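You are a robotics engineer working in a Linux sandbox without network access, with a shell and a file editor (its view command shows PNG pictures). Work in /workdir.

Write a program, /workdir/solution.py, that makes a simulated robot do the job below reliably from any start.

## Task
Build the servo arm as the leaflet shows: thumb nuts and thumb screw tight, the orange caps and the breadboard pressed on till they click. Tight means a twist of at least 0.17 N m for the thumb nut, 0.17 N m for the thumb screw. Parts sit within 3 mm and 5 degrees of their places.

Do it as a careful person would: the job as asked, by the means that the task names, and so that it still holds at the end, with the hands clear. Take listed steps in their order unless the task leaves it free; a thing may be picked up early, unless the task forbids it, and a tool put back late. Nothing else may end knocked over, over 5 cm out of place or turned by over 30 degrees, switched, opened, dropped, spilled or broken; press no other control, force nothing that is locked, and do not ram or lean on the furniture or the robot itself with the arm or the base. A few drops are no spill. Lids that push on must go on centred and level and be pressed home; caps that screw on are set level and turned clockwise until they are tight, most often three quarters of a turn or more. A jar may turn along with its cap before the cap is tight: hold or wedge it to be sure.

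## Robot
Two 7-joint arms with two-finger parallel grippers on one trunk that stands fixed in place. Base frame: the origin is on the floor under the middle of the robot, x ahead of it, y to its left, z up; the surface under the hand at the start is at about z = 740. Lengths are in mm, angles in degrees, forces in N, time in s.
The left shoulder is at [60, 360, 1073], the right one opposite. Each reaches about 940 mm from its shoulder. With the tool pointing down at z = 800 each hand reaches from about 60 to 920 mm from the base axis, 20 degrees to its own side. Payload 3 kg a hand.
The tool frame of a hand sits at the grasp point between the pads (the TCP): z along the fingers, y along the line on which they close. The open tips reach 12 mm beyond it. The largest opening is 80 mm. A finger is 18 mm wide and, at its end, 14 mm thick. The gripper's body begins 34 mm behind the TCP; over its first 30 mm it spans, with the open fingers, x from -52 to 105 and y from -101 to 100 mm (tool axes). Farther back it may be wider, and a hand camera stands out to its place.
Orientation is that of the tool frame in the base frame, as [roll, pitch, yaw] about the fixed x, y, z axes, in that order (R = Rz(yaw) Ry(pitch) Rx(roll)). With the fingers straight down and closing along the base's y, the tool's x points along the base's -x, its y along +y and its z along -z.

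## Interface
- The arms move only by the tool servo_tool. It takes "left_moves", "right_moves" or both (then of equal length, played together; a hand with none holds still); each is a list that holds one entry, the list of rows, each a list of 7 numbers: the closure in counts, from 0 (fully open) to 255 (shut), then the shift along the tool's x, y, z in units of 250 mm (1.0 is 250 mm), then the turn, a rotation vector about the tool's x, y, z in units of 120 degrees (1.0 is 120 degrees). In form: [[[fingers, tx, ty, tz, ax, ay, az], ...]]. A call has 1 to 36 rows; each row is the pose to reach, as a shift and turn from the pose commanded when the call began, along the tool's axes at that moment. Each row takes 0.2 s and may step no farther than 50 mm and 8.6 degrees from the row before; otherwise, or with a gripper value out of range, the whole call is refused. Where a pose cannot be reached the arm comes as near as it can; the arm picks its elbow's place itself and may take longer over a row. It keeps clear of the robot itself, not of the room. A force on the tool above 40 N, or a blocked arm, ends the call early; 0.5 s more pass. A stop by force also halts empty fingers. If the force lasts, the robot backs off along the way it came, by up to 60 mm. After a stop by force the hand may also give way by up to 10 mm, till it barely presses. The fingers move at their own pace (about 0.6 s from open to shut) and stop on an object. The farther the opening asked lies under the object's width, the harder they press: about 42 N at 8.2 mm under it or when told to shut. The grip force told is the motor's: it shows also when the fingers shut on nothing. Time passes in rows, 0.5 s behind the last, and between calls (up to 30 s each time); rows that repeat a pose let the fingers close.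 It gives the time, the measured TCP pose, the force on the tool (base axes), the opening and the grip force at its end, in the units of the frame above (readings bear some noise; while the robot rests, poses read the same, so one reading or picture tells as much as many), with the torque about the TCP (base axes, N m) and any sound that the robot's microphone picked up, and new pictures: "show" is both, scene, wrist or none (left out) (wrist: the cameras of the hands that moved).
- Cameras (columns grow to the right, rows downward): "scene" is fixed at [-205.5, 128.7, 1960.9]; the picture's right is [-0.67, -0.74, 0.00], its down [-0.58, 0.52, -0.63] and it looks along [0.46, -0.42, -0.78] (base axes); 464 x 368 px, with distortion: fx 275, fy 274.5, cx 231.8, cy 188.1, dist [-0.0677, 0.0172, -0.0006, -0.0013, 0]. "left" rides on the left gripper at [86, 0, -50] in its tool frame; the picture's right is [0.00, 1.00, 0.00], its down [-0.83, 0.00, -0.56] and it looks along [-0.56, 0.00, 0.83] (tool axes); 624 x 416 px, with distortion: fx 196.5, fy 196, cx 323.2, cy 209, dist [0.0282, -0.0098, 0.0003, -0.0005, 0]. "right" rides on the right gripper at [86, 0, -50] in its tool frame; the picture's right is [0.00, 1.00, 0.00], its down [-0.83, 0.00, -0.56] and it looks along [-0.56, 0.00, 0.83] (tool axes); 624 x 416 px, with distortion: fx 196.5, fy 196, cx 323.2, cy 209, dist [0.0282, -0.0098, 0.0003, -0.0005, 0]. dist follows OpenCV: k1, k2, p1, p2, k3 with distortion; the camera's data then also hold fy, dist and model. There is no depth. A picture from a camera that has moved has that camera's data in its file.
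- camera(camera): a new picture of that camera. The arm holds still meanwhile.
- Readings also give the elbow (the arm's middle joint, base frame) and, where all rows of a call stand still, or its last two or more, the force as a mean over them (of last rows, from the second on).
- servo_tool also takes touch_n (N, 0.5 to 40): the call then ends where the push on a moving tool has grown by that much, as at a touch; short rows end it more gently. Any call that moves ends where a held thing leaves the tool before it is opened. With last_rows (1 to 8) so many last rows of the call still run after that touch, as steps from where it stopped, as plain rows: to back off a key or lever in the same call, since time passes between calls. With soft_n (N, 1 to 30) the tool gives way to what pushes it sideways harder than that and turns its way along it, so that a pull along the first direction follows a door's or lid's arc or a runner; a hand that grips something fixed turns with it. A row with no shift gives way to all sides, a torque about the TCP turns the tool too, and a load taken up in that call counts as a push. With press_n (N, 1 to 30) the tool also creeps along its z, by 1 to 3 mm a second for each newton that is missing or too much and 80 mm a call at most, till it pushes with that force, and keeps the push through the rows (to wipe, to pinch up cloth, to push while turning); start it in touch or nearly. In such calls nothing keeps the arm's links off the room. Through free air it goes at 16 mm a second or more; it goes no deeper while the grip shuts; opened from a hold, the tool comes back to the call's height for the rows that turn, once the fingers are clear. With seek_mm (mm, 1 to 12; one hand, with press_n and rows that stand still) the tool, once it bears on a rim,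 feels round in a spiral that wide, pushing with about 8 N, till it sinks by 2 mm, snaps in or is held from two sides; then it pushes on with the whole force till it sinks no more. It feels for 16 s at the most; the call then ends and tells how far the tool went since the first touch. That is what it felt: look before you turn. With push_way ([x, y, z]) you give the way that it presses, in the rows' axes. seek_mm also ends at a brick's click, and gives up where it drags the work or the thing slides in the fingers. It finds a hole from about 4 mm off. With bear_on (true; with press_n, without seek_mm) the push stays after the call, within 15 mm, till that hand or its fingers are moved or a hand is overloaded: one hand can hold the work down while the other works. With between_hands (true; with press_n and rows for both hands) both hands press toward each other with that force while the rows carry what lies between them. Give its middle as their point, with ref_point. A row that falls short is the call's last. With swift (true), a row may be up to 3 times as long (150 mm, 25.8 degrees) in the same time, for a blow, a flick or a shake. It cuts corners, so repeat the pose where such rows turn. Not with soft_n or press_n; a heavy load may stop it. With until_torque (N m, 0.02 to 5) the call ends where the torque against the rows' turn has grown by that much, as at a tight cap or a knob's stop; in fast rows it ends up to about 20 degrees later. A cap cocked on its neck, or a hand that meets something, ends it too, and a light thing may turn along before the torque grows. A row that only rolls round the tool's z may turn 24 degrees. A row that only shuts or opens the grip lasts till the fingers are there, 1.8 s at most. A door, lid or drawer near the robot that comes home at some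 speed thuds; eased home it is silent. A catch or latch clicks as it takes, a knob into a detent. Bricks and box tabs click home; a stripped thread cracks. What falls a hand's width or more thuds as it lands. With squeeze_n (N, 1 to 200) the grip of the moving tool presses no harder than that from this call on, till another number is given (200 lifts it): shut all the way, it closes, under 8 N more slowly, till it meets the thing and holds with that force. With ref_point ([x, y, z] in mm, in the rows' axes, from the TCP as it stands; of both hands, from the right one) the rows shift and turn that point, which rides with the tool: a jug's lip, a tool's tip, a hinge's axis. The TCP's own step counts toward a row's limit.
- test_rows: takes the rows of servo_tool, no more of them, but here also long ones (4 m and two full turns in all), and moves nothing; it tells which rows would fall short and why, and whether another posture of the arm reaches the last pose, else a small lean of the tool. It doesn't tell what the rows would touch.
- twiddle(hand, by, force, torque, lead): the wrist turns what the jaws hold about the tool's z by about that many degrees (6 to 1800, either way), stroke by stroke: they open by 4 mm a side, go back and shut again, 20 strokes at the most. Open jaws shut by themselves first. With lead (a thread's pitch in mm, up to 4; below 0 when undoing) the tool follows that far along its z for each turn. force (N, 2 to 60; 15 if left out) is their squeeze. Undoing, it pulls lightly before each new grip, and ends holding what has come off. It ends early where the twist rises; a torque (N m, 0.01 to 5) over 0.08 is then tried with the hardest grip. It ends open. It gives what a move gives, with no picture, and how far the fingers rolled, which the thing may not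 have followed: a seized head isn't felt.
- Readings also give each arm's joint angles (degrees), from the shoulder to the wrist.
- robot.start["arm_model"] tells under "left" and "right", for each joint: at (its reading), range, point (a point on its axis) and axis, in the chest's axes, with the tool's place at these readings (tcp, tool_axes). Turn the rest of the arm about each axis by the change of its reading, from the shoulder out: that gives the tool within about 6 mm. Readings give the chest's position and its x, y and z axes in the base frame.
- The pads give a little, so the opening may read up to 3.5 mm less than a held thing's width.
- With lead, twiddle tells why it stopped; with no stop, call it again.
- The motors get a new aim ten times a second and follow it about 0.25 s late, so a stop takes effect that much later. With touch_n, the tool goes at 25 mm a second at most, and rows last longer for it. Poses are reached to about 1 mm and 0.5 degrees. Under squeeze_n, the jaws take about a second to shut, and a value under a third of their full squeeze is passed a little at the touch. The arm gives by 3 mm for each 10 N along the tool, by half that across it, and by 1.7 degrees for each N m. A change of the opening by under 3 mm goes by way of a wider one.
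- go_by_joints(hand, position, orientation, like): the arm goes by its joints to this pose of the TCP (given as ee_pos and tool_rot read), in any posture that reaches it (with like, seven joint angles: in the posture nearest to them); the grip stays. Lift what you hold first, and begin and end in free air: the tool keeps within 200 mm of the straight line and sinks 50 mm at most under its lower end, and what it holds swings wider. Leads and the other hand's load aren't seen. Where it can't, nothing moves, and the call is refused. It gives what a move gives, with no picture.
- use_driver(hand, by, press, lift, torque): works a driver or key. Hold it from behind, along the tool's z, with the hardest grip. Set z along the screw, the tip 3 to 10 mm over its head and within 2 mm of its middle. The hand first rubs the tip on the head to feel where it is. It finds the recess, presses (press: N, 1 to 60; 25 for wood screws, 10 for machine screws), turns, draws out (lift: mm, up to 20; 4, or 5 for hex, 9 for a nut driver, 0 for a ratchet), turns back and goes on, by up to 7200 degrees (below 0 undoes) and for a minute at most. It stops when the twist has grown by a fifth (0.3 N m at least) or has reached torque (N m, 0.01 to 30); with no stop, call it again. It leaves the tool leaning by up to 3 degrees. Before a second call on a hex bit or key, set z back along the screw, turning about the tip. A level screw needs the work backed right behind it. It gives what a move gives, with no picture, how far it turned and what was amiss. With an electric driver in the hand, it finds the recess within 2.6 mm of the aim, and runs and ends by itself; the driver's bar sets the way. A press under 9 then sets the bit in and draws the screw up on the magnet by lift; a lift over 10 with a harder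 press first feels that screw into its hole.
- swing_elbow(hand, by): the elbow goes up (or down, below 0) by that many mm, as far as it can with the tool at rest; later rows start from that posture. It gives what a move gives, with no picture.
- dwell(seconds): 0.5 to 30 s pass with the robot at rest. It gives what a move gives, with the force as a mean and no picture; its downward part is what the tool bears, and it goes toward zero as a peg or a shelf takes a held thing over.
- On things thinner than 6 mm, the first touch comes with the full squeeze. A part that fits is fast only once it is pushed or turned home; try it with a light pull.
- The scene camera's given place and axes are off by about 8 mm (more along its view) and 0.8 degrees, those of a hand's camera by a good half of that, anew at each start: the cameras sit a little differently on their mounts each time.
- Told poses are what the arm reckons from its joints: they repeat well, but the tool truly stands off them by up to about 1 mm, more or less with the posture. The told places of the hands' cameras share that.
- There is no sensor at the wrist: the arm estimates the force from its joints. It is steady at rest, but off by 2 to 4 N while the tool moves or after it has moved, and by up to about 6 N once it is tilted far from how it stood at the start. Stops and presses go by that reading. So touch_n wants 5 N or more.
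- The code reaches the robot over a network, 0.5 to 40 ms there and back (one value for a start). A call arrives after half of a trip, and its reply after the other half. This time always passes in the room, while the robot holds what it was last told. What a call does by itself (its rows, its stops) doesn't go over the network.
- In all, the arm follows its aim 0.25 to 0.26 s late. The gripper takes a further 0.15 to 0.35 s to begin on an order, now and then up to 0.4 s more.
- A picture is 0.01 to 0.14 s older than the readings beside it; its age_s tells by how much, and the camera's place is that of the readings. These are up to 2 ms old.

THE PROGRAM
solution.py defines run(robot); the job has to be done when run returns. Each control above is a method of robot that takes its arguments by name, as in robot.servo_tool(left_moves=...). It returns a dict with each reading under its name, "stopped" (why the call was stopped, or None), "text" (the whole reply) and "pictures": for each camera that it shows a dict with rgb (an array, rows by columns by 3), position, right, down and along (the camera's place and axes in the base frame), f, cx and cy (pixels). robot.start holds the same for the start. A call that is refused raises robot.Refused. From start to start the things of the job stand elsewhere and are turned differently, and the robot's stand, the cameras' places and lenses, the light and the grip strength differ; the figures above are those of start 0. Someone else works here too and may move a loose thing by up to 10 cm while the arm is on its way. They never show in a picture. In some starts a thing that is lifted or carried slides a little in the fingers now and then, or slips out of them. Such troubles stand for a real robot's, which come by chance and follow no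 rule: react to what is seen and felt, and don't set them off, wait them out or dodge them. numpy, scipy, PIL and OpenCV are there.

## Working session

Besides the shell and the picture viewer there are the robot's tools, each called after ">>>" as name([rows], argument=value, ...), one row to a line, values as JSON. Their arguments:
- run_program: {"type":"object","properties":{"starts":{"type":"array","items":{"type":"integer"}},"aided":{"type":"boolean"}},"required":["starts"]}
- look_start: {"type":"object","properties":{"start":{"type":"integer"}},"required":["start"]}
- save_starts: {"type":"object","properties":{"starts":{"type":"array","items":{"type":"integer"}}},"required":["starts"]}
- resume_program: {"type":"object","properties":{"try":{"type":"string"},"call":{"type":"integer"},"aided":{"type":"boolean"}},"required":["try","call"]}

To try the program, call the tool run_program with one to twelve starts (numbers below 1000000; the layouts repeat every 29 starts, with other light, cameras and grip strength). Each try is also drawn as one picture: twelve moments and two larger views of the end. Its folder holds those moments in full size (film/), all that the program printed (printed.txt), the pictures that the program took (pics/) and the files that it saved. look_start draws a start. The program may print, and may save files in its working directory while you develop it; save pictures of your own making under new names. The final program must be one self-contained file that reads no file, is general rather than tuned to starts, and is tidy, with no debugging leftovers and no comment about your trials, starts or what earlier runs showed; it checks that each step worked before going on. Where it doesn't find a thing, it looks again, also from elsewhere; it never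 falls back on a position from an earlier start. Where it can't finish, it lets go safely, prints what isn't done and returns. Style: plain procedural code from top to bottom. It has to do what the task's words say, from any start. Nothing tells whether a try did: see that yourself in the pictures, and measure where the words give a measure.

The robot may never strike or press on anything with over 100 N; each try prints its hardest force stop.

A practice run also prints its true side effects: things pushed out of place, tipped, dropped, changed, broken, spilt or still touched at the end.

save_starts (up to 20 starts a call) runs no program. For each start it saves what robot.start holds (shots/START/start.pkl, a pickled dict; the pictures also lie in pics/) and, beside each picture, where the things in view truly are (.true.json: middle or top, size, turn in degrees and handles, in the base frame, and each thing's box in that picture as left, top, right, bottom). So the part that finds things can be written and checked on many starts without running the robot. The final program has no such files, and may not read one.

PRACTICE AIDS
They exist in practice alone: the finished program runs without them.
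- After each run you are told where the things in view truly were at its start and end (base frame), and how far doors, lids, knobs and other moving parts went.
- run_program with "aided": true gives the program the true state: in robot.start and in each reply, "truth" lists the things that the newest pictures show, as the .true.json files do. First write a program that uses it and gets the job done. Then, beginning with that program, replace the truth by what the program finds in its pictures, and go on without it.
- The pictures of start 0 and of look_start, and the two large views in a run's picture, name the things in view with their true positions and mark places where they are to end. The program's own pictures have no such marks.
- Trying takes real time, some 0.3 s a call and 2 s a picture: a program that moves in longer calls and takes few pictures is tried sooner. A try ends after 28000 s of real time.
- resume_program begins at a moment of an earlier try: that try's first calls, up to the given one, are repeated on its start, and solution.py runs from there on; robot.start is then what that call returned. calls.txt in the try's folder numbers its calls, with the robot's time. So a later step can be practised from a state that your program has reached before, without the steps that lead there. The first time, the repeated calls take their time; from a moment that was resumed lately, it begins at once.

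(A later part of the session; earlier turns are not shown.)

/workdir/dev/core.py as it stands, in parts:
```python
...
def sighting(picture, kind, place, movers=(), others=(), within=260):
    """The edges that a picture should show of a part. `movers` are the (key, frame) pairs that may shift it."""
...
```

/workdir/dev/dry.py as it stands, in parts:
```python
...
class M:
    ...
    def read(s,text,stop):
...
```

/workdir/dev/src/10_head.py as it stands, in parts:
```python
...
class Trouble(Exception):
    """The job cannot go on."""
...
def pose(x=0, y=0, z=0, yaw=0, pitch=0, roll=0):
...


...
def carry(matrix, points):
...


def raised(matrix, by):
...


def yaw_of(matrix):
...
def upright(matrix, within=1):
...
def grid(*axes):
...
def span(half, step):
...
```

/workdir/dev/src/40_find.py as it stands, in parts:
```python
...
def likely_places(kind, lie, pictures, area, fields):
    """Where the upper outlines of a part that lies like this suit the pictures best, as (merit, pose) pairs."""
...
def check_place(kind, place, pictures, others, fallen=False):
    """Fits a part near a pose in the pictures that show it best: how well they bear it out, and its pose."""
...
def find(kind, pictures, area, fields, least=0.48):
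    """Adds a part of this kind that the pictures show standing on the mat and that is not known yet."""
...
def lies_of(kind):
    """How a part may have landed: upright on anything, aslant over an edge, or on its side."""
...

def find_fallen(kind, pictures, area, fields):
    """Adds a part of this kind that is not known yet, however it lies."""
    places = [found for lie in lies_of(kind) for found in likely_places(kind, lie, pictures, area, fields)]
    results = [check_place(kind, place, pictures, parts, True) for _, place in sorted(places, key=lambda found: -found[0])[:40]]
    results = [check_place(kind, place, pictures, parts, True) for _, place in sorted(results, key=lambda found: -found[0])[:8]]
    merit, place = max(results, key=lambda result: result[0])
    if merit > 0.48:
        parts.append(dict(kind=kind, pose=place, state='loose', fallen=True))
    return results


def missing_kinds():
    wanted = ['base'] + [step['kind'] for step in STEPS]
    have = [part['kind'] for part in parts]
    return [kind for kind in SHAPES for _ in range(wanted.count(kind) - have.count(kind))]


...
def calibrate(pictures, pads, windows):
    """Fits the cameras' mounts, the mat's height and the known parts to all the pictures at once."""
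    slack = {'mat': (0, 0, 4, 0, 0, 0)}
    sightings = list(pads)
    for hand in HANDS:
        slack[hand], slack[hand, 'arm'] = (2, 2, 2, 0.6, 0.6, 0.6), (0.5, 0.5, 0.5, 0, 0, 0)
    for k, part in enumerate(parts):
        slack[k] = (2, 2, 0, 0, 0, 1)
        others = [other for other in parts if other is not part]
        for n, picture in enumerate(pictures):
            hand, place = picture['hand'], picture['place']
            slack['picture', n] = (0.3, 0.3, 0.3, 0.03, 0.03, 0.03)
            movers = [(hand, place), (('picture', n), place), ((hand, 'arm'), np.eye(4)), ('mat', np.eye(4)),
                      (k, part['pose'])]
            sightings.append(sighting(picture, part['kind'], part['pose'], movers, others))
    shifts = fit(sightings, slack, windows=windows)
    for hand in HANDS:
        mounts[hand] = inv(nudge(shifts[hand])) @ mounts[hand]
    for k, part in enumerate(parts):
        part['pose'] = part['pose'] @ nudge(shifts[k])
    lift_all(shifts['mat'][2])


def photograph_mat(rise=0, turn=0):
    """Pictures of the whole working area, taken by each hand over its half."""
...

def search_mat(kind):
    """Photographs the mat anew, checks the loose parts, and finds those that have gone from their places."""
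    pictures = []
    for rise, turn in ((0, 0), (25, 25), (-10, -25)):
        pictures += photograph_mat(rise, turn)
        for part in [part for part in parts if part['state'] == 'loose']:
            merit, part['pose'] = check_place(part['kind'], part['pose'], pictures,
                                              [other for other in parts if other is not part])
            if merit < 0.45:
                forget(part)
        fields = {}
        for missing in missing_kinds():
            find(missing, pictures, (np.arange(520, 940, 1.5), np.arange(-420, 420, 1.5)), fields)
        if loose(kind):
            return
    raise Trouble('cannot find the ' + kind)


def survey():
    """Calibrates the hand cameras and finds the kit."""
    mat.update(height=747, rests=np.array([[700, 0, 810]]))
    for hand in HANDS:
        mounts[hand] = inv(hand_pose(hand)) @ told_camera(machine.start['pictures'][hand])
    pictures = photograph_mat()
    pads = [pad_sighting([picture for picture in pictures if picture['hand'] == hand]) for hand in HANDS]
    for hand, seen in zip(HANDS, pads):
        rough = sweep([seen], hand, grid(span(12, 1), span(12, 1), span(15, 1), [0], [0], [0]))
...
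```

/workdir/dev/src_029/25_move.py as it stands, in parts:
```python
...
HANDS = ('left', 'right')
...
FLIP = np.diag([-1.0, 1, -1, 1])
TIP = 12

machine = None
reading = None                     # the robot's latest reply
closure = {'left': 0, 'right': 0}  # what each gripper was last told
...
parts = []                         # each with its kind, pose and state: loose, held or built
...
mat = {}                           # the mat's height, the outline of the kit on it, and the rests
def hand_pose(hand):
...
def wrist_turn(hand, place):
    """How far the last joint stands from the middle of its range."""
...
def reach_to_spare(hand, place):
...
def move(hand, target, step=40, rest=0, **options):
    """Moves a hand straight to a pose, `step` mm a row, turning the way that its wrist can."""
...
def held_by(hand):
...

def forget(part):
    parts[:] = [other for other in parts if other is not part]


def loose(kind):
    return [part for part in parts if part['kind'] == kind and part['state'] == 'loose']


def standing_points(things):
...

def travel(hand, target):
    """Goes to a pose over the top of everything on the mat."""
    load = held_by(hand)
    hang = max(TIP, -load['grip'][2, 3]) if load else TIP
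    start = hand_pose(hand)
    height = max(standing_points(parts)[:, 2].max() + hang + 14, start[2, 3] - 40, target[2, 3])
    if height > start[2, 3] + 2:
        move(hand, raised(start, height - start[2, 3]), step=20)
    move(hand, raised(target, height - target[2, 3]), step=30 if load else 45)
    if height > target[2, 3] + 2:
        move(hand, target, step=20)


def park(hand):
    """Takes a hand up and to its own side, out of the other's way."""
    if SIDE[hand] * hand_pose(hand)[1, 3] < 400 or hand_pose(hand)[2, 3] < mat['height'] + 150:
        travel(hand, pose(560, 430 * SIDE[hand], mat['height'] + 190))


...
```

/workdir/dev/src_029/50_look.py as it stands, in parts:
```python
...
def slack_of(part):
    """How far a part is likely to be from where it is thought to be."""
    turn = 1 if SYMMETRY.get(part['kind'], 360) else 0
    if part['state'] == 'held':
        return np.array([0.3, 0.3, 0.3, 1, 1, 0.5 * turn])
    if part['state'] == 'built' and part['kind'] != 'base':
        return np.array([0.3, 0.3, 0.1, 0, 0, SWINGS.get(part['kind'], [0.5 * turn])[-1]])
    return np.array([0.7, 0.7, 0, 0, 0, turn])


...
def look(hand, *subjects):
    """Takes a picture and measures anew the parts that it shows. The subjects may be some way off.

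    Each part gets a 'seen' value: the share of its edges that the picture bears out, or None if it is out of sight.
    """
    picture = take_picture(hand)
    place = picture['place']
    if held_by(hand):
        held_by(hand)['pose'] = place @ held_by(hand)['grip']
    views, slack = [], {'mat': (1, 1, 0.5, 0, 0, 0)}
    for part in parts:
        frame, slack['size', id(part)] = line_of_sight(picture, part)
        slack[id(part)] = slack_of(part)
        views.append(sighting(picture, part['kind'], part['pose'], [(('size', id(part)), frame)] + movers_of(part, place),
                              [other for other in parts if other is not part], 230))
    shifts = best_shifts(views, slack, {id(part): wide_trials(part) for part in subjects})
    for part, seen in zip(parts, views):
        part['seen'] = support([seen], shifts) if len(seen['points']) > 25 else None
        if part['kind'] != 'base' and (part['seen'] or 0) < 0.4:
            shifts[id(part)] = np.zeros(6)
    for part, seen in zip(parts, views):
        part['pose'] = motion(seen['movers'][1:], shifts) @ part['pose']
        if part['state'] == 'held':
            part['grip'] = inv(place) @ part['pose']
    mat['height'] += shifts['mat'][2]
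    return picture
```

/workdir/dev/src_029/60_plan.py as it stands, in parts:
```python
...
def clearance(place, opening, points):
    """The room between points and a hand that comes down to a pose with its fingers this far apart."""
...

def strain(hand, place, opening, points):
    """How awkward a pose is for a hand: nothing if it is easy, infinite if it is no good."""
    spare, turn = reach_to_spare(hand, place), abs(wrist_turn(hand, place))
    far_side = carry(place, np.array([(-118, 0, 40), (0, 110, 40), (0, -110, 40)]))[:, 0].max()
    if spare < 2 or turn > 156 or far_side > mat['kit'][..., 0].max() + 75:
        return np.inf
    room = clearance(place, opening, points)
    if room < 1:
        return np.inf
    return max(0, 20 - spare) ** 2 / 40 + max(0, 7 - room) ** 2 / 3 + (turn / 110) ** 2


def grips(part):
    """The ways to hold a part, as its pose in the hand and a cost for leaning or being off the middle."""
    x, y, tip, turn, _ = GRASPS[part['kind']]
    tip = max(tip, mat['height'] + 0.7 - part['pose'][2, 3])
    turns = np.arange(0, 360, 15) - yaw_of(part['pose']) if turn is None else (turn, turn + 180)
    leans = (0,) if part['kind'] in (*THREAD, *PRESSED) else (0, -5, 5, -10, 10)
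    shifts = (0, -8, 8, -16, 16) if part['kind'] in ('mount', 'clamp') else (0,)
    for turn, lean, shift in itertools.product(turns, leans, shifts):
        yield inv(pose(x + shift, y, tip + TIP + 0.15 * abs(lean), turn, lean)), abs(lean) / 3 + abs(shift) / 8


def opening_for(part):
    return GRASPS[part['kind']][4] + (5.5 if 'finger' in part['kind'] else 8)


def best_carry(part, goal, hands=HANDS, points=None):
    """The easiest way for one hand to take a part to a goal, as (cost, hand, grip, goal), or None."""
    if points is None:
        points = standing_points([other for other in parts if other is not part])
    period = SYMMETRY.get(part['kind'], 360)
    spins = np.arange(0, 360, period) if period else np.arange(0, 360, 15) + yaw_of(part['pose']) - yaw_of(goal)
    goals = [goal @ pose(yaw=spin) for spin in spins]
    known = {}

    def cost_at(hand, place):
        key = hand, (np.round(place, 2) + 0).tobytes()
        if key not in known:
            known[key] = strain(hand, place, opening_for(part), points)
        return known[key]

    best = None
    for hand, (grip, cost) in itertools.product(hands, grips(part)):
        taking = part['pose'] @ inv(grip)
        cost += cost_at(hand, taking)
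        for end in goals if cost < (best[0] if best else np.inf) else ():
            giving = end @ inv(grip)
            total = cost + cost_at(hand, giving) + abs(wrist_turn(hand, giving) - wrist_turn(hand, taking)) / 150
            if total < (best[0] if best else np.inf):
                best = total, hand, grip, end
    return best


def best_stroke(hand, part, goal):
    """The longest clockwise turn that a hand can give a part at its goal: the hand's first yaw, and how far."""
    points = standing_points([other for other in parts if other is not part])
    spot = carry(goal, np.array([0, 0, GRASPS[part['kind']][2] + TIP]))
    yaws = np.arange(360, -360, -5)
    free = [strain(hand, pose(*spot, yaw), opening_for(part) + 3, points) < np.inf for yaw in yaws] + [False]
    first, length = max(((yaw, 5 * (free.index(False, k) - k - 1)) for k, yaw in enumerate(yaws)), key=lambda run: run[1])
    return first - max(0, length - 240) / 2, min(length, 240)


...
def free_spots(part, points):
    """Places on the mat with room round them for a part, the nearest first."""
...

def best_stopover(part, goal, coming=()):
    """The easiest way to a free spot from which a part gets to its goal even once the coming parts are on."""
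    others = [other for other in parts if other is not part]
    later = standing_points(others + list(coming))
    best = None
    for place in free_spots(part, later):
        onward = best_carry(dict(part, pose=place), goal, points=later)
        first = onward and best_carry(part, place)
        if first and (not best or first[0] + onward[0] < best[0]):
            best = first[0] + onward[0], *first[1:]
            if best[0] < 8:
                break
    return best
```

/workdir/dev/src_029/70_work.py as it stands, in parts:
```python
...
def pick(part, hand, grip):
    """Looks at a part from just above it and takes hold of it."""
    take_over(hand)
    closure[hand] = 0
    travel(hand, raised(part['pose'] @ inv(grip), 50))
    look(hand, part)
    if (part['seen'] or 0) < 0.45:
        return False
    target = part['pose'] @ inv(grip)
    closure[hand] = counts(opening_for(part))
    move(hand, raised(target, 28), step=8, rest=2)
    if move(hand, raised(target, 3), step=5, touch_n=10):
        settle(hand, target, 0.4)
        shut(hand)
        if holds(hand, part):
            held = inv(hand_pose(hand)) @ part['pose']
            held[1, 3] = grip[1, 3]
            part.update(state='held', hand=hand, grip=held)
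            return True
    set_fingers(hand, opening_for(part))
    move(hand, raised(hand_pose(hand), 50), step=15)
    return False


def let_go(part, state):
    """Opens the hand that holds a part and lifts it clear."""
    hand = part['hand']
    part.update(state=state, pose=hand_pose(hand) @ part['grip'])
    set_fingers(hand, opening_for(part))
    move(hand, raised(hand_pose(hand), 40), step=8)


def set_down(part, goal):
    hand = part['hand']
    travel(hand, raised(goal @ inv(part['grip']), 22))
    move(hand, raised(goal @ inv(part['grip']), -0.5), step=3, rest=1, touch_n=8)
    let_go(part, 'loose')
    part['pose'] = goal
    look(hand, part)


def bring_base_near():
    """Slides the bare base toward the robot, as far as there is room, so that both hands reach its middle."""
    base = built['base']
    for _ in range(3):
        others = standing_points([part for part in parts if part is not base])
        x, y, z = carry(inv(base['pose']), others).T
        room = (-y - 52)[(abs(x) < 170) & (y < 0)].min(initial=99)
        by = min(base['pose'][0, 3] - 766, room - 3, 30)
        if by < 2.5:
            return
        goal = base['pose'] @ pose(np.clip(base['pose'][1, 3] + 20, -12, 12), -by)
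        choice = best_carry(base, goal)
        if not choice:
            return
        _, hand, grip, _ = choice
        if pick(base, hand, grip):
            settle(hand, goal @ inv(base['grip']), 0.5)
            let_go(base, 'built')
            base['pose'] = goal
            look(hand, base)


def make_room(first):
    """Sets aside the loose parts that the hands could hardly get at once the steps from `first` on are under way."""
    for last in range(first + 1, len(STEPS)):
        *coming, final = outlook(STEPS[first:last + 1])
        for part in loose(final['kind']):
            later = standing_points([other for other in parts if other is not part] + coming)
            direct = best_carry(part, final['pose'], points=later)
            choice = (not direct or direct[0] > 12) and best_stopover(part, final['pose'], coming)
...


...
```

```bash
cd /workdir && python3 - <<'E'
def sub(p,a,b,new):
    s=open(p).read(); i=s.index(a); j=s.index(b,i) if b else len(s); open(p,'w').write(s[:i]+new+s[j:])
def rep(p,a,b):
    s=open(p).read(); assert s.count(a)==1,(a,s.count(a)); open(p,'w').write(s.replace(a,b))
F='dev/src/40_find.py'
sub(F,"def find_fallen(","def missing_kinds(",'''def find_fallen(kind, pictures, area, fields):
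    """Adds a part of this kind that is not known yet, however it lies."""
    found = [result for lie in lies_of(kind) for result in likely_places(kind, lie, pictures, area, fields)]
    for count in (120, 10):
        found.sort(key=lambda result: -result[0])
        found = [check_place(kind, place, pictures, parts, fallen=True) for _, place in found[:count]]
    merit, place = max(found, key=lambda result: result[0], default=(0, None))
    if merit > 0.48:
        if upright(place, 4):
            middle = EDGES[kind][:, :3].mean(0)
            place = pose(*carry(place, middle), yaw_of(place)) @ pose(*-middle)
        parts.append(dict(kind=kind, pose=place, state='loose'))


''')
sub(F,"def search_mat(","def survey(",'''def search_mat(kind):
    """Photographs the mat anew, checks the loose parts, and finds those that have gone from their places."""
    area = np.arange(520, 940, 1.5), np.arange(-420, 420, 1.5)
    pictures = []
    for rise, turn in ((0, 0), (25, 25), (-10, -25)):
        pictures += photograph_mat(rise, turn)
        for part in [part for part in parts if part['state'] == 'loose']:
            merit, part['pose'] = check_place(part['kind'], part['pose'], pictures, all_but(part))
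            if merit < 0.45:
                forget(part)
        fields = {}
        for missing in missing_kinds():
            if not find(missing, pictures, area, fields, least=0.62):
                find_fallen(missing, pictures, area, fields)
        if loose(kind):
            return
    raise Trouble('cannot find the ' + kind)


''')
rep(F,"        others = [other for other in parts if other is not part]\n","")
rep(F,"sighting(picture, part['kind'], part['pose'], movers, others))","sighting(picture, part['kind'], part['pose'], movers, all_but(part)))")
M='dev/src/25_move.py'
sub(M,"def forget(","def loose(",'''def all_but(part):
    return [other for other in parts if other is not part]


def forget(part):
    parts[:] = all_but(part)


''')
sub(M,"def travel(","def park(",'''def lowest(place, points=HAND_CORNERS):
    return carry(place, points)[:, 2].min()


def travel(hand, target):
    """Goes to a pose over the top of everything on the mat."""
    load, start, points = held_by(hand), hand_pose(hand), HAND_CORNERS
    if load:
        tops = TOPS[load['kind']]
        points = np.vstack([points, carry(load['grip'], np.vstack([tops, tops * (1, 1, 0)]))])
    hang = max(place[2, 3] - lowest(place, points) for place in (start, target))
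    height = max(standing_points(parts)[:, 2].max() + hang + 14, start[2, 3] - 40, target[2, 3])
    if height > start[2, 3] + 2:
        move(hand, raised(start, height - start[2, 3]), step=20)
    move(hand, raised(target, height - target[2, 3]), step=30 if load else 45)
    if height > target[2, 3] + 2:
        move(hand, target, step=20)


''')
rep(M,"TIP = 12\n","TIP = 12\nHAND_CORNERS = np.vstack([grid((-9, 9), (-40, 40), [-TIP]), grid((-32, 32), (-103, 103), [34]),\n                          grid((-107, 53), (-22, 22), [34])])\n")
L='dev/src/50_look.py'
rep(L,"    return np.array([0.7, 0.7, 0, 0, 0, turn])\n","    return np.array([0.7, 0.7, 0, 0, 0, turn] if upright(part['pose']) else [0.7, 0.7, 0.7, 1.5, 1.5, turn])\n")
rep(L,"[other for other in parts if other is not part], 230","all_but(part), 230")
P='dev/src/60_plan.py'
sub(P,"def strain(","def best_stroke(",'''def strain(hand, place, opening, points):
    """How awkward a pose is for a hand: nothing if it is easy, infinite if it is no good."""
    spare, turn = reach_to_spare(hand, place), abs(wrist_turn(hand, place))
    far_side = carry(place, np.array([(-118, 0, 40), (0, 110, 40), (0, -110, 40)]))[:, 0].max()
    if spare < 2 or turn > 156 or far_side > mat['kit'][..., 0].max() + 75 or lowest(place) < mat['height'] + 0.4:
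        return np.inf
    room = min(clearance(raised(place, up), opening, points) for up in ([0] if upright(place, 12) else range(0, 90, 12)))
    if room < 1:
        return np.inf
    return max(0, 20 - spare) ** 2 / 40 + max(0, 7 - room) ** 2 / 3 + (turn / 110) ** 2


def opening_for(part):
    return GRASPS[part['kind']][4] + (5.5 if 'finger' in part['kind'] else 8)


def grasps(part, points, most_lean):
    """The ways to take hold of a part as it lies, the easiest first, each as (cost, hand, the hand's pose)."""
    x, y, tip, turn, width = GRASPS[part['kind']]
    place = part['pose']
    first = -yaw_of(place) if upright(place) else np.degrees(np.arctan2(place[2, 1], place[2, 0]))
    turns = first + np.arange(0, 360, 15) if turn is None else (turn, turn + 180)
    shifts = (0, -8, 8, -16, 16) if part['kind'] in ('mount', 'clamp') else (0,)
    options = []
    for turn, shift, lean in itertools.product(turns, shifts, span(most_lean, 5)):
        line, spot = (place @ pose(x + shift, y, tip, turn))[:3, 1::2].T
        height = max(spot[2] - width / 2 * abs(line[2]), mat['height'] + 0.7) + 0.15 * min(abs(lean), 10)
        taking = pose(*spot[:2], height, np.degrees(np.arctan2(-line[0], line[1])), lean) @ pose(z=TIP)
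        short = max(0, mat['height'] + 0.6 - lowest(taking))
        for hand in HANDS if abs(line[2]) < 0.34 and short < 4 else ():
            cost = strain(hand, raised(taking, short), opening_for(part), points)
            if cost < np.inf:
                options.append((cost + abs(lean) / 3 + abs(shift) / 8 + 40 * abs(line[2]), hand, raised(taking, short)))
    return sorted(options, key=lambda option: option[0])


def easiest(part, options, goal, points, slack=0):
    """The grasp that best takes a part to a goal, or at most `slack` above it, as (cost, hand, grip, goal), or None."""
    period = SYMMETRY.get(part['kind'], 360)
    spins = np.arange(0, 360, period) if period else np.arange(0, 360, 15) + yaw_of(part['pose']) - yaw_of(goal)
    known, best = {}, (np.inf,)
    for (cost, hand, taking), spin in itertools.product(options, spins):
        if cost >= best[0]:
            break
        grip, end = inv(taking) @ part['pose'], goal @ pose(yaw=spin)
        lift = np.clip(mat['height'] + 0.5 - lowest(end @ inv(grip)), 0, slack)
        giving = raised(end @ inv(grip), lift)
        key = hand, (np.round(giving, 2) + 0).tobytes()
        if key not in known:
            known[key] = strain(hand, giving, opening_for(part), points) + lift / 3
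        total = cost + known[key] + abs(wrist_turn(hand, giving) - wrist_turn(hand, taking)) / 150
        if total < best[0]:
            best = total, hand, grip, raised(end, lift)
    return best if best[0] < np.inf else None


def best_carry(part, goal, coming=()):
    """The easiest way for one hand to take an upright part straight to a goal, once the coming parts are on."""
    points = standing_points(all_but(part) + list(coming))
    options = grasps(part, points, 0 if part['kind'] in (*THREAD, *PRESSED) else 10) if upright(part['pose'], 4) else []
    return easiest(part, options, goal, points)


''')
rep(P,"standing_points([other for other in parts if other is not part])\n    spot","standing_points(all_but(part))\n    spot")
sub(P,"def best_stopover(",None,'''def best_stopover(part, goal, coming=()):
    """The easiest way to a free spot from which a part gets to its goal even once the coming parts are on."""
    points = standing_points(all_but(part))
    options = grasps(part, points, 50)
    lying, best, count = part['pose'], None, 0
    for place in free_spots(part, standing_points(all_but(part) + list(coming))) if options else ():
        part['pose'] = place
        onward = best_carry(part, goal, coming)
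        part['pose'] = lying
        first = onward and easiest(part, options, place, points, slack=0 if upright(lying) else 40)
        if first:
            count += 1
            if not best or first[0] + onward[0] < best[0]:
                best = first[0] + onward[0], *first[1:]
            if best[0] < 8 or count > 30:
                break
    return best
''')
W='dev/src/70_work.py'
rep(W,"    move(hand, raised(target, 28), step=8, rest=2)\n    if move(hand, raised(target, 3), step=5, touch_n=10):","    move(hand, target @ pose(z=28), step=8, rest=2)\n    if move(hand, target @ pose(z=3), step=5, touch_n=10):")
rep(W,"    move(hand, raised(hand_pose(hand), 50), step=15)\n    return False","    move(hand, hand_pose(hand) @ pose(z=50), step=15)\n    return False")
rep(W,"    move(hand, raised(hand_pose(hand), 40), step=8)\n","    move(hand, hand_pose(hand) @ pose(z=40), step=8)\n")
sub(W,"def set_down(","def bring_base_near(",'''def set_down(part, goal):
    hand = part['hand']
    travel(hand, raised(goal @ inv(part['grip']), 22))
    look(hand, part)
    move(hand, raised(goal @ inv(part['grip']), -0.5), step=3, rest=1, touch_n=8)
    let_go(part, 'loose')
    part['pose'] = goal if goal is part.get('origin') else raised(goal, mat['height'] - goal[2, 3])
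    look(hand, part)


''')
rep(W,"        others = standing_points([part for part in parts if part is not base])\n        x, y, z = carry(inv(base['pose']), others).T","        x, y, _ = carry(inv(base['pose']), standing_points(all_but(base))).T")
rep(W,"            later = standing_points([other for other in parts if other is not part] + coming)\n            direct = best_carry(part, final['pose'], points=later)","            direct = best_carry(part, final['pose'], coming)")
E
cat dev/plantest.py | head -40; cat dev/dry.py | head -60
```

```text
import sys,time; sys.path.insert(0,'/workdir/dev')
from dv import *
import glob,copy
def show(tag,part,ch):
    if not ch: return f'{part["kind"]} NONE!!!'
    c,h,g,goal=ch; pts=standing_points([o for o in C.parts if o is not part]); o=[]
    if not V: return f"{tag}:{c:.0f}{h[0]}"
    for pl in (part['pose']@inv(g),goal@inv(g)): o.append(f"({pl[0,3]:.0f},{pl[1,3]:.0f}) yaw {yaw_of(pl):.0f} spare {reach_to_spare(h,pl):.0f} room {clearance(pl,opening_for(part),pts):.1f}")
    return f"\n{tag} {part['kind']:18s}{c:5.1f} {h:5s} lean {np.degrees(np.arcsin(-inv(g)[2,0])):.0f} x {inv(g)[0,3]:.0f} "+' -> '.join(o)
V='-v' in sys.argv
for seed in [int(a) for a in sys.argv[1:] if a!='-v']:
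    rng=np.random.default_rng(seed); F=sorted(glob.glob('/tmp/sv*.pkl'))
    p,b,m,mo=pickle.load(open(F[seed%len(F)],'rb')); C.parts[:]=p; C.built.clear(); C.built.update(b); C.mat.update(m); base=b['base']
    d=pose(rng.uniform(788,796)-base['pose'][0,3],rng.uniform(-33,-2)-base['pose'][1,3])
    for q in p: q['pose']=d@q['pose']
    C.mat['rests']=carry(d,m['rests']); C.mat['kit']=m['kit']+d[:2,3].astype(np.float32)
    x,y,z=carry(inv(base['pose']),standing_points([q for q in p if q is not base])).T
    room=(-y-52)[(abs(x)<170)&(y<0)].min(); by=min(base['pose'][0,3]-766,room-3,30); t0=time.time(); O=[f"{seed} {base['pose'][:2,3].round()}"]
    goal=base['pose']@pose(np.clip(base['pose'][1, 3] + 20, -12, 12),-by); O+=[show(f'room {room:.1f}',base,best_carry(base,goal))]; base['pose']=goal@pose(rng.uniform(-1,1),rng.uniform(-1,1),0,rng.uniform(-1.5,1.5))
    for k,step in enumerate(STEPS):
        if step['kind']=='boom':
            for n in range(k+1,len(STEPS)):
                com=outlook(STEPS[k:n+1])
                for part in loose(STEPS[n]['kind']):
                    ch=best_carry(part,com[-1]['pose'],points=standing_points([o for o in p if o is not part]+com[:-1]))
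                    if not ch or ch[0]>12:
                        ch=best_stopover(part,com[-1]['pose'],com[:-1]); O+=[show('aside '+part['kind'],part,ch)]
                        if ch: part['pose']=ch[3]
        for tr in range(2):
            g=seat(step,C.built[step['host']])
            ch,part=min(((best_carry(q,g),q) for q in loose(step['kind'])),key=lambda o:o[0][0] if o[0] else np.inf)
            if ch: break
            ch=best_stopover(part,g); O+=[show('relay',part,ch)]
            if ch: part['pose']=ch[3]
        O+=[show(step['kind'][:5],part,ch)]
        if step['kind'] in THREAD and ch: O+=[f"sw{best_stroke(ch[1],part,g)[1]}"]
        part.update(pose=g,state='built'); C.built[part['kind']]=part
    print(*O,f'{time.time()-t0:.0f}s',flush=True)
"""dry run with an ideal robot: only catches code errors"""
import sys; sys.path.insert(0,'/workdir/dev')
from dv import *
rng=np.random.default_rng(int(sys.argv[1]) if sys.argv[1:] else 0)
class M:
    class Refused(Exception): pass
    def __init__(s): s.P={'left':pose(660,217,1000),'right':pose(540,-214,1000)}; s.w={'left':80,'right':80}; s.n=0; s.start=s.read('',None)
    def read(s,text,stop):
        r=dict(text=text,stopped=stop)
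        for h in HANDS:
            T=s.P[h]@FLIP; r[h+'_ee_pos']=list(T[:3,3]); r[h+'_tool_rot']=list(Rotation.from_matrix(T[:3,:3]).as_euler('xyz',degrees=True)); r[h+'_gripper_width']=s.w[h]
        return r
    def servo_tool(s,**k):
        s.n+=1; h='left' if 'left_moves' in k else 'right'; rows=np.array(k[h+'_moves'][0]); assert 1<=len(rows)<=36
        v=np.vstack([np.zeros(6),rows[:,1:]*np.repeat([250,120],3)])
        for a,b in zip(v,v[1:]):
            d=as_vector(inv(nudge(a))@nudge(b)); assert norm(d[:3])<=50 and (norm(d[3:])<=8.6 or (norm(d[3:5])<1e-3 and abs(d[5])<=24.01)),(d,sys._getframe(3).f_code.co_name)
        f=[sys._getframe(i).f_code.co_name for i in range(1,5)]; stop=None
        if 'until_torque' in k and rng.random()<.7: stop='the torque grew'
        if not ('thread_catches' in f and 'move' in f) and not stop: s.P[h]=s.P[h]@FLIP@nudge(v[-1])@FLIP
        s.w[h]=80*(1-rows[-1,0]/255)
        if rows[-1,0]==255: s.w[h]=GRASPS[(held_by(h) or CUR[0])['kind']][4]-.5
        return s.read('heard: snap' if k.get('touch_n') else '',stop)
CUR=[None]; _pick=C.pick
def pick(part,*a): CUR[0]=part; return _pick(part,*a)
C.pick=pick
NT=[0]
def look(hand,*sub):
    if held_by(hand): held_by(hand)['pose']=hand_pose(hand)@held_by(hand)['grip']
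    for p in C.parts: p['seen']=.8; wide_trials(p); movers_of(p,hand_pose(hand)); slack_of(p)
    if sys._getframe(1).f_code.co_name=='true_up':
        NT[0]+=1; b=C.built
        b['boom']['pose']=b['base']['pose']@pose(58.5,2.5*(NT[0]==1),62); b['left claw finger']['pose']=b['boom']['pose']@pose(87.9,13.15,12,4*(NT[0]<3))
        print('true_up',hand,hand_pose(hand)[:3,3],yaw_of(hand_pose(hand)),reach_to_spare(hand,hand_pose(hand)))
C.look=look
def survey():
    p,b,m,mo=pickle.load(open('/tmp/sv0.pkl','rb')); C.parts[:]=p; C.built.update(b); C.mat.update(m)
C.survey=survey
m=M(); C.run(m); print(m.n,'calls')
```

```bash
cd /workdir; wc -l dev/src/*.py; cat dev/src/10_head.py dev/src/20_kit.py
```

```text
   74 dev/src/10_head.py
  201 dev/src/20_kit.py
  138 dev/src/25_move.py
  170 dev/src/30_see.py
  242 dev/src/40_find.py
   89 dev/src/50_look.py
  133 dev/src/60_plan.py
  293 dev/src/70_work.py
   19 dev/src/80_run.py
 1359 total
"""Builds the servo arm from the kit on the mat, in the order of its leaflet.

Lengths are in mm and angles in degrees; a pose is a 4 x 4 matrix. A part's frame lies in the
middle of its underside, with x along its length. A hand's frame is its tool frame turned over:
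z points away from the finger tips, y is the line on which they close, the camera is on the -x side.
Pixels are complex numbers (column + 1j * row). Parts are found and measured by fitting the edges
of their models to the pictures of the hand cameras.
"""
import itertools
import re

import cv2
import numpy as np
from numpy.linalg import inv, norm
from scipy.spatial import KDTree
from scipy.spatial.transform import Rotation


class Trouble(Exception):
    """The job cannot go on."""


class Dropped(Exception):
    """A part has left the fingers."""


# ------------------------------------------------------------------ poses

def pose(x=0, y=0, z=0, yaw=0, pitch=0, roll=0):
    matrix = np.eye(4)
    matrix[:3, :3] = Rotation.from_euler('xyz', [roll, pitch, yaw], degrees=True).as_matrix()
    matrix[:3, 3] = x, y, z
    return matrix


def nudge(vector):
    """The pose given by a shift and a rotation vector."""
    matrix = pose(*vector[:3])
    matrix[:3, :3] = Rotation.from_rotvec(vector[3:], degrees=True).as_matrix()
    return matrix


def as_vector(matrix):
    return np.r_[matrix[:3, 3], Rotation.from_matrix(matrix[:3, :3]).as_rotvec(degrees=True)]


def carry(matrix, points):
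    return points @ matrix[:3, :3].T + matrix[:3, 3]


def raised(matrix, by):
    return pose(z=by) @ matrix


def yaw_of(matrix):
    return np.degrees(np.arctan2(matrix[1, 0], matrix[0, 0]))


def upright(matrix, within=1):
    return matrix[2, 2] > np.cos(np.radians(within))


def wrap(angle, period=360):
    return (angle + period / 2) % period - period / 2


def grid(*axes):
    return np.array(list(itertools.product(*axes)), float)


def span(half, step):
    count = int(round(half / step))
    return np.arange(-count, count + 1) * step


# ------------------------------------------------------------------ the kit

def ring(radius, x=0, y=0):
    angles = np.arange(28) * np.pi / 14
    return np.c_[x + radius * np.cos(angles), y + radius * np.sin(angles)]


def oblong(length, width, x=0, y=0, back=0, front=0):
    """A rectangle whose corners at -x and +x are rounded by `back` and `front`."""
    corners = []
    for k, (sx, sy, radius) in enumerate(((1, 1, front), (-1, 1, back), (-1, -1, back), (1, -1, front))):
        angles = np.radians(90 * k + np.linspace(0, 90, 7 if radius else 1))
        corners.append(np.c_[x + sx * (length / 2 - radius) + radius * np.cos(angles),
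                             y + sy * (width / 2 - radius) + radius * np.sin(angles)])
    return np.vstack(corners)


def gear(teeth, root, tip, x, y, phase=0):
    corners = []
    for k, (radius, side) in itertools.product(range(teeth), ((root, -1), (tip, -0.6), (tip, 0.6), (root, 1))):
        angle = np.radians(phase + k * 360 / teeth) + side / radius
        corners.append((x + radius * np.cos(angle), y + radius * np.sin(angle)))
    return np.array(corners)


def prism(outline, low, high, shows='', holes=()):
    """An upright solid. `shows` names its edges that a camera sees: top, bottom, sides."""
    outline = np.array(outline, float)
    hull = cv2.convexHull(outline.astype(np.float32))[:, 0].astype(float)
    normals = (np.roll(hull, -1, 0) - hull)[:, ::-1] * [1, -1]
    normals /= norm(normals, axis=1, keepdims=True)
    faces = np.vstack([np.c_[normals, np.zeros(len(hull)), -(normals * hull).sum(1)],
                       [0, 0, 1, -high], [0, 0, -1, low]])
    return dict(outline=outline, low=low, high=high, shows=shows, holes=holes, faces=faces)


def pin(radius, x, y, low, high):
    """A round pin with a chamfered tip."""
    return [prism(ring(radius, x, y), low, high - 1, 's'), prism(ring(radius - 1.05, x, y), high - 1, high, 't')]


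def plate(thickness):
    return [prism(oblong(108, 36, back=5, front=5), 0, thickness, 'tb',
                  [ring(3.5, 42), ring(3.5, -42), oblong(41, 21)])]


def claw_finger(side):
    arm = [(-21.7, -7.65), (9.65, -10.8), (30.1, 3.95), (45.4, 7.3), (45.45, 11.85), (26.95, 11.95), (7.5, 0.4),
           (-21.7, 6.35)]
    tab = [(-17.5, -4.8), (1.7, -8.3), (1.7, 0.45), (-17.5, 4.25)]
    return [prism(gear(20, 10.76, 13.04, -34.4, 1.15 * side, -4.5 * side), 0, 6, 't', [ring(3.3, -34.4, 1.15 * side)]),
            prism((np.array(arm) * [1, side])[::side], 0, 6, 't'),
            prism((np.array(tab) * [1, side])[::side], 6, 14, 't')]


SHAPES = {
    'base': [prism(oblong(329.6, 103.9, back=6, front=40), 0, 8.85, 'tb'), *pin(5, -125, 0, 9, 58),
             *pin(3, -62, 0, 9, 53), *pin(3, 22, 0, 9, 53), prism(ring(4, 112), 9, 25, 's')],
    'boom': [prism(oblong(173.2, 43.9, back=7.5, front=3), 0, 5, 'tb',
                   [ring(2.6, -68.5), oblong(24, 13, 31, -6)]
                   + [ring(2.5, x - 68.5, y) for x, y in grid((-8, 8), (-8, 8))]
                   + [ring(1.55, x, y) for x, y in grid(np.arange(-40.5, 8, 16), (-14, 14))]),
             prism(oblong(6, 42, 83.5), 5, 12.4, 'tbs'),
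             prism(ring(4.65, 53.5, 12), 5, 12, 't'), *pin(3, 53.5, 12, 12, 30.5),
             prism(ring(4.65, 53.5, -12), 5, 12, 't'), *pin(3, 53.5, -12, 12, 30.5)],
    'clamp': plate(8),
    'mount': plate(5),
    'counterweight': [prism(ring(27.35), 1, 19.1, 'tbs'), prism(ring(26), 19.1, 20, '', [ring(6.4)])],
    'breadboard': [prism(oblong(46.9, 34.9), 9.1, 16.8, 'tbs'), prism(oblong(46.9, 34.9), 0, 9.1),
                   prism(oblong(19.5, 7, -7.7), 16.8, 19.8, 't'), prism(ring(3.3, 15, 9), 16.8, 29, 'ts')],
    'pan servo': [prism(oblong(39.5, 19.7), 0, 35.7, 'tbs'),
                  prism(oblong(54, 18), 26, 28.4, 't', [ring(1.9, x, y) for x, y in grid((-24, 24), (-5, 5))]),
                  prism(oblong(8, 8, 10), 36.7, 44, 'ts', [ring(2.1, 10)])],
    'right claw finger': claw_finger(1),
    'left claw finger': claw_finger(-1),
    'cover': [prism(oblong(24, 46, back=5, front=5), 0, 4, 'tb', [ring(3.5, 0, 12), ring(3.5, 0, -12)])],
    'horn': [prism(ring(16), 7.3, 11.7, 'tbs', [ring(2.7)]), prism(ring(7), 0, 7.3),
             *(prism(ring(1.1, x, y), 11.7, 17, 'ts') for x, y in grid((-8, 8), (-8, 8)))],
    'claw servo': [prism(oblong(22.5, 11.8), 0, 21.7, 'tbs'), prism(oblong(32, 11.4), 16.4, 18.4, 't'),
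                   prism(gear(10, 4.5, 6.5, 5.5, 0), 22.7, 29.5, 't'), prism(ring(1.95, 5.5), 29.5, 30.3, 't')],
    'thumb screw': [prism(ring(12.3), 21, 31, 'tbs'), prism(ring(7), 16, 21), prism(ring(2), 0, 16)],
    'thumb nut': [prism(ring(12.25), 5, 14, 'tbs', [ring(3.1)]), prism(ring(7), 0, 5)],
    'glide post': [prism(ring(8), 0, 52, 'tbs'), prism(ring(7), 52, 53)],
    'cap': [prism(ring(7), 0.6, 10.5, 'tbs'), prism(ring(5.5), 10.5, 13)],
    'sleeve': [prism(ring(7.8), 0.2, 23.85, 'tbs', [ring(3.4)])],
}


def walk(outline, step):
    """Evenly spaced points of an outline, and its direction there."""
    corners = np.vstack([outline, outline[:1]])
    sides = np.diff(corners, axis=0)
    run = np.r_[0, np.cumsum(norm(sides, axis=1))]
    count = max(8, int(run[-1] / step))
    at = (np.arange(count) + 0.5) * run[-1] / count
    k = np.searchsorted(run, at) - 1
    ways = sides[k] / np.diff(run)[k, None]
    return corners[k] + ways * (at - run[k])[:, None], ways


def edge_table(shape):
    """Rows of point, direction, the normals of the two faces that meet there, and the prism's number."""
    rows = []
    for k, solid in enumerate(shape):
        low, high, shows = solid['low'], solid['high'], solid['shows']
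        loops = [(hole, high, 1) for hole in solid['holes']]
        loops += [(solid['outline'], z, up) for letter, z, up in (('t', high, 1), ('b', low, -1)) if letter in shows]
        for outline, z, up in loops:
            for (x, y), (dx, dy) in zip(*walk(outline, 1.3)):
                rows.append([x, y, z, dx, dy, 0, dy, -dx, 0, 0, 0, up, k])
        if 's' in shows:
            sides = np.roll(solid['outline'], -1, 0) - solid['outline']
            for (x, y), (ax, ay), (bx, by) in zip(solid['outline'], np.roll(sides, 1, 0), sides):
                for z in np.arange(low + 0.9, high, 1.8):
                    rows.append([x, y, z, 0, 0, 1, ay, -ax, 0, by, -bx, 0, k])
    return np.array(rows)


def top_points(shape):
    """Points all over a shape's upper faces: what a hand from above could meet."""
    points = []
    for solid in shape:
        inner = grid(span(170, 8), span(56, 8), [solid['high']])
        inside = (inner @ solid['faces'][:-2, :3].T + solid['faces'][:-2, 3]).max(1) < 0
        rim = walk(solid['outline'], 3)[0]
        points += [inner[inside], np.c_[rim, np.full(len(rim), solid['high'])]]
    return np.vstack(points)


def hand_shape(width):
    """What of a hand stands in its camera's view."""
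    fingers = [prism(oblong(20, thick, 0, side * (width + thick) / 2), low, high)
               for side in (-1, 1) for thick, low, high in ((15, -10, 7), (28, 7, 34))]
    return fingers + [prism(oblong(48, 206), 31, 90)]


EDGES = {kind: edge_table(shape) for kind, shape in SHAPES.items()}
TOPS = {kind: top_points(shape) for kind, shape in SHAPES.items()}

# The edges of an open finger's pad that stand out in its camera's view, in the hand's frame.
PAD_EDGES = np.array([[(8.8, 41, 5.9), (8.8, 48.4, 5.9)], [(8.8, 48.4, 6), (-8.8, 48.4, 6)],
                      [(-8.8, 49.4, 6), (-8.8, 49.4, -9)], [(-8.8, 49, -9.1), (-8.8, 41, -9.1)]])
# Turns that leave a part as it was; 0 stands for any.
SYMMETRY = {'mount': 180, 'clamp': 180, 'cover': 180, 'horn': 90, 'counterweight': 0, 'thumb screw': 0,
            'thumb nut': 0, 'glide post': 0, 'cap': 0, 'sleeve': 0}
# Parts that come on rests or in a holder, and how far that lifts them.
PROPPED = {'mount': 8, 'clamp': 8, 'boom': 8, 'cover': 8, 'thumb screw': 2}

# Grasps, as x, y and height of the finger tips on the part, the hand's turn on it (None: any), and the width.
GRASPS = {
    'base': (22, 0, 25, None, 6),
    'counterweight': (0, 0, 9, None, 56),
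    'sleeve': (0, 0, 10, None, 16),
    'glide post': (0, 0, 32, None, 16),
    'mount': (0, 0, 1.4, 0, 36),
    'pan servo': (0, 0, 27.2, 0, 19.7),
    'clamp': (0, 0, 2.6, 0, 36),
    'thumb nut': (0, 0, 5, None, 24.5),
    'horn': (0, 0, 4, None, 32),
    'boom': (-15, 0, -3, 0, 44),
    'thumb screw': (0, 0, 23, None, 24.6),
    'claw servo': (-7.5, 0, 17.4, 0, 11.8),
    'right claw finger': (-5, -2.7, 8.5, -10.7, 8.7),
    'left claw finger': (-5, 2.7, 8.5, 10.7, 8.7),
    'cover': (0, 0, 0.7, 0, 46),
    'cap': (0, 0, 6.3, None, 14),
    'breadboard': (0, 0, 5, 0, 35),
}
# The leaflet: each part, the part that guides it, its place on that one, and how far it slides down to get there.
STEPS = [dict(zip(('kind', 'host', 'place', 'slide'), row)) for row in (
    ('counterweight', 'base', (-125, 0, 9), 49),
    ('counterweight', 'base', (-125, 0, 29), 29),
    ('sleeve', 'base', (-62, 0, 9), 44),
    ('sleeve', 'base', (22, 0, 9), 44),
    ('glide post', 'base', (112, 0, 9), 19),
    ('mount', 'base', (-20, 0, 33), 20),
    ('pan servo', 'mount', (0, 0, -21), 26),
    ('clamp', 'base', (-20, 0, 38), 15),
    ('thumb nut', 'base', (-62, 0, 46), 7),
    ('thumb nut', 'base', (22, 0, 46), 7),
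    ('horn', 'clamp', (10, 0, 12.3), 5.7),
    ('boom', 'horn', (68.5, 0, 11.7), 5.3),
    ('thumb screw', 'boom', (-68.5, 0, -11), 16),
    ('claw servo', 'boom', (31, -6, -11.4), 16.4),
    ('right claw finger', 'boom', (87.9, -13.15, 12), 18.5),
    ('left claw finger', 'boom', (87.9, 13.15, 12), 18.5),
    ('cover', 'boom', (53.5, 0, 18), 12.5),
    ('cap', 'boom', (53.5, -12, 22), 8.5),
    ('cap', 'boom', (53.5, 12, 22), 8.5),
    ('breadboard', 'base', (-125, 0, 49), 9),
)]

# Threaded parts: how far above its place each meets its thread, and the thread's pitch.
THREAD = {'thumb nut': 6, 'thumb screw': 4.5}
PITCH = {'thumb nut': 1, 'thumb screw': 0.7}
PRESSED = ('cap', 'breadboard')
# Where to try, in a part's own frame, when it bears on an edge.
PECKS = ((0, 0), (1.3, 0), (-1.3, 0), (0, 1.3), (0, -1.3), (1.1, 1.1), (-1.1, -1.1), (1.1, -1.1), (-1.1, 1.1))
# Parts that can swing once they are on: the pivot, and how far they are likely to go.
SWINGS = {'boom': (-68.5, 0, 0.7), 'right claw finger': (-34.4, 1.15, 3), 'left claw finger': (-34.4, -1.15, 3)}
```

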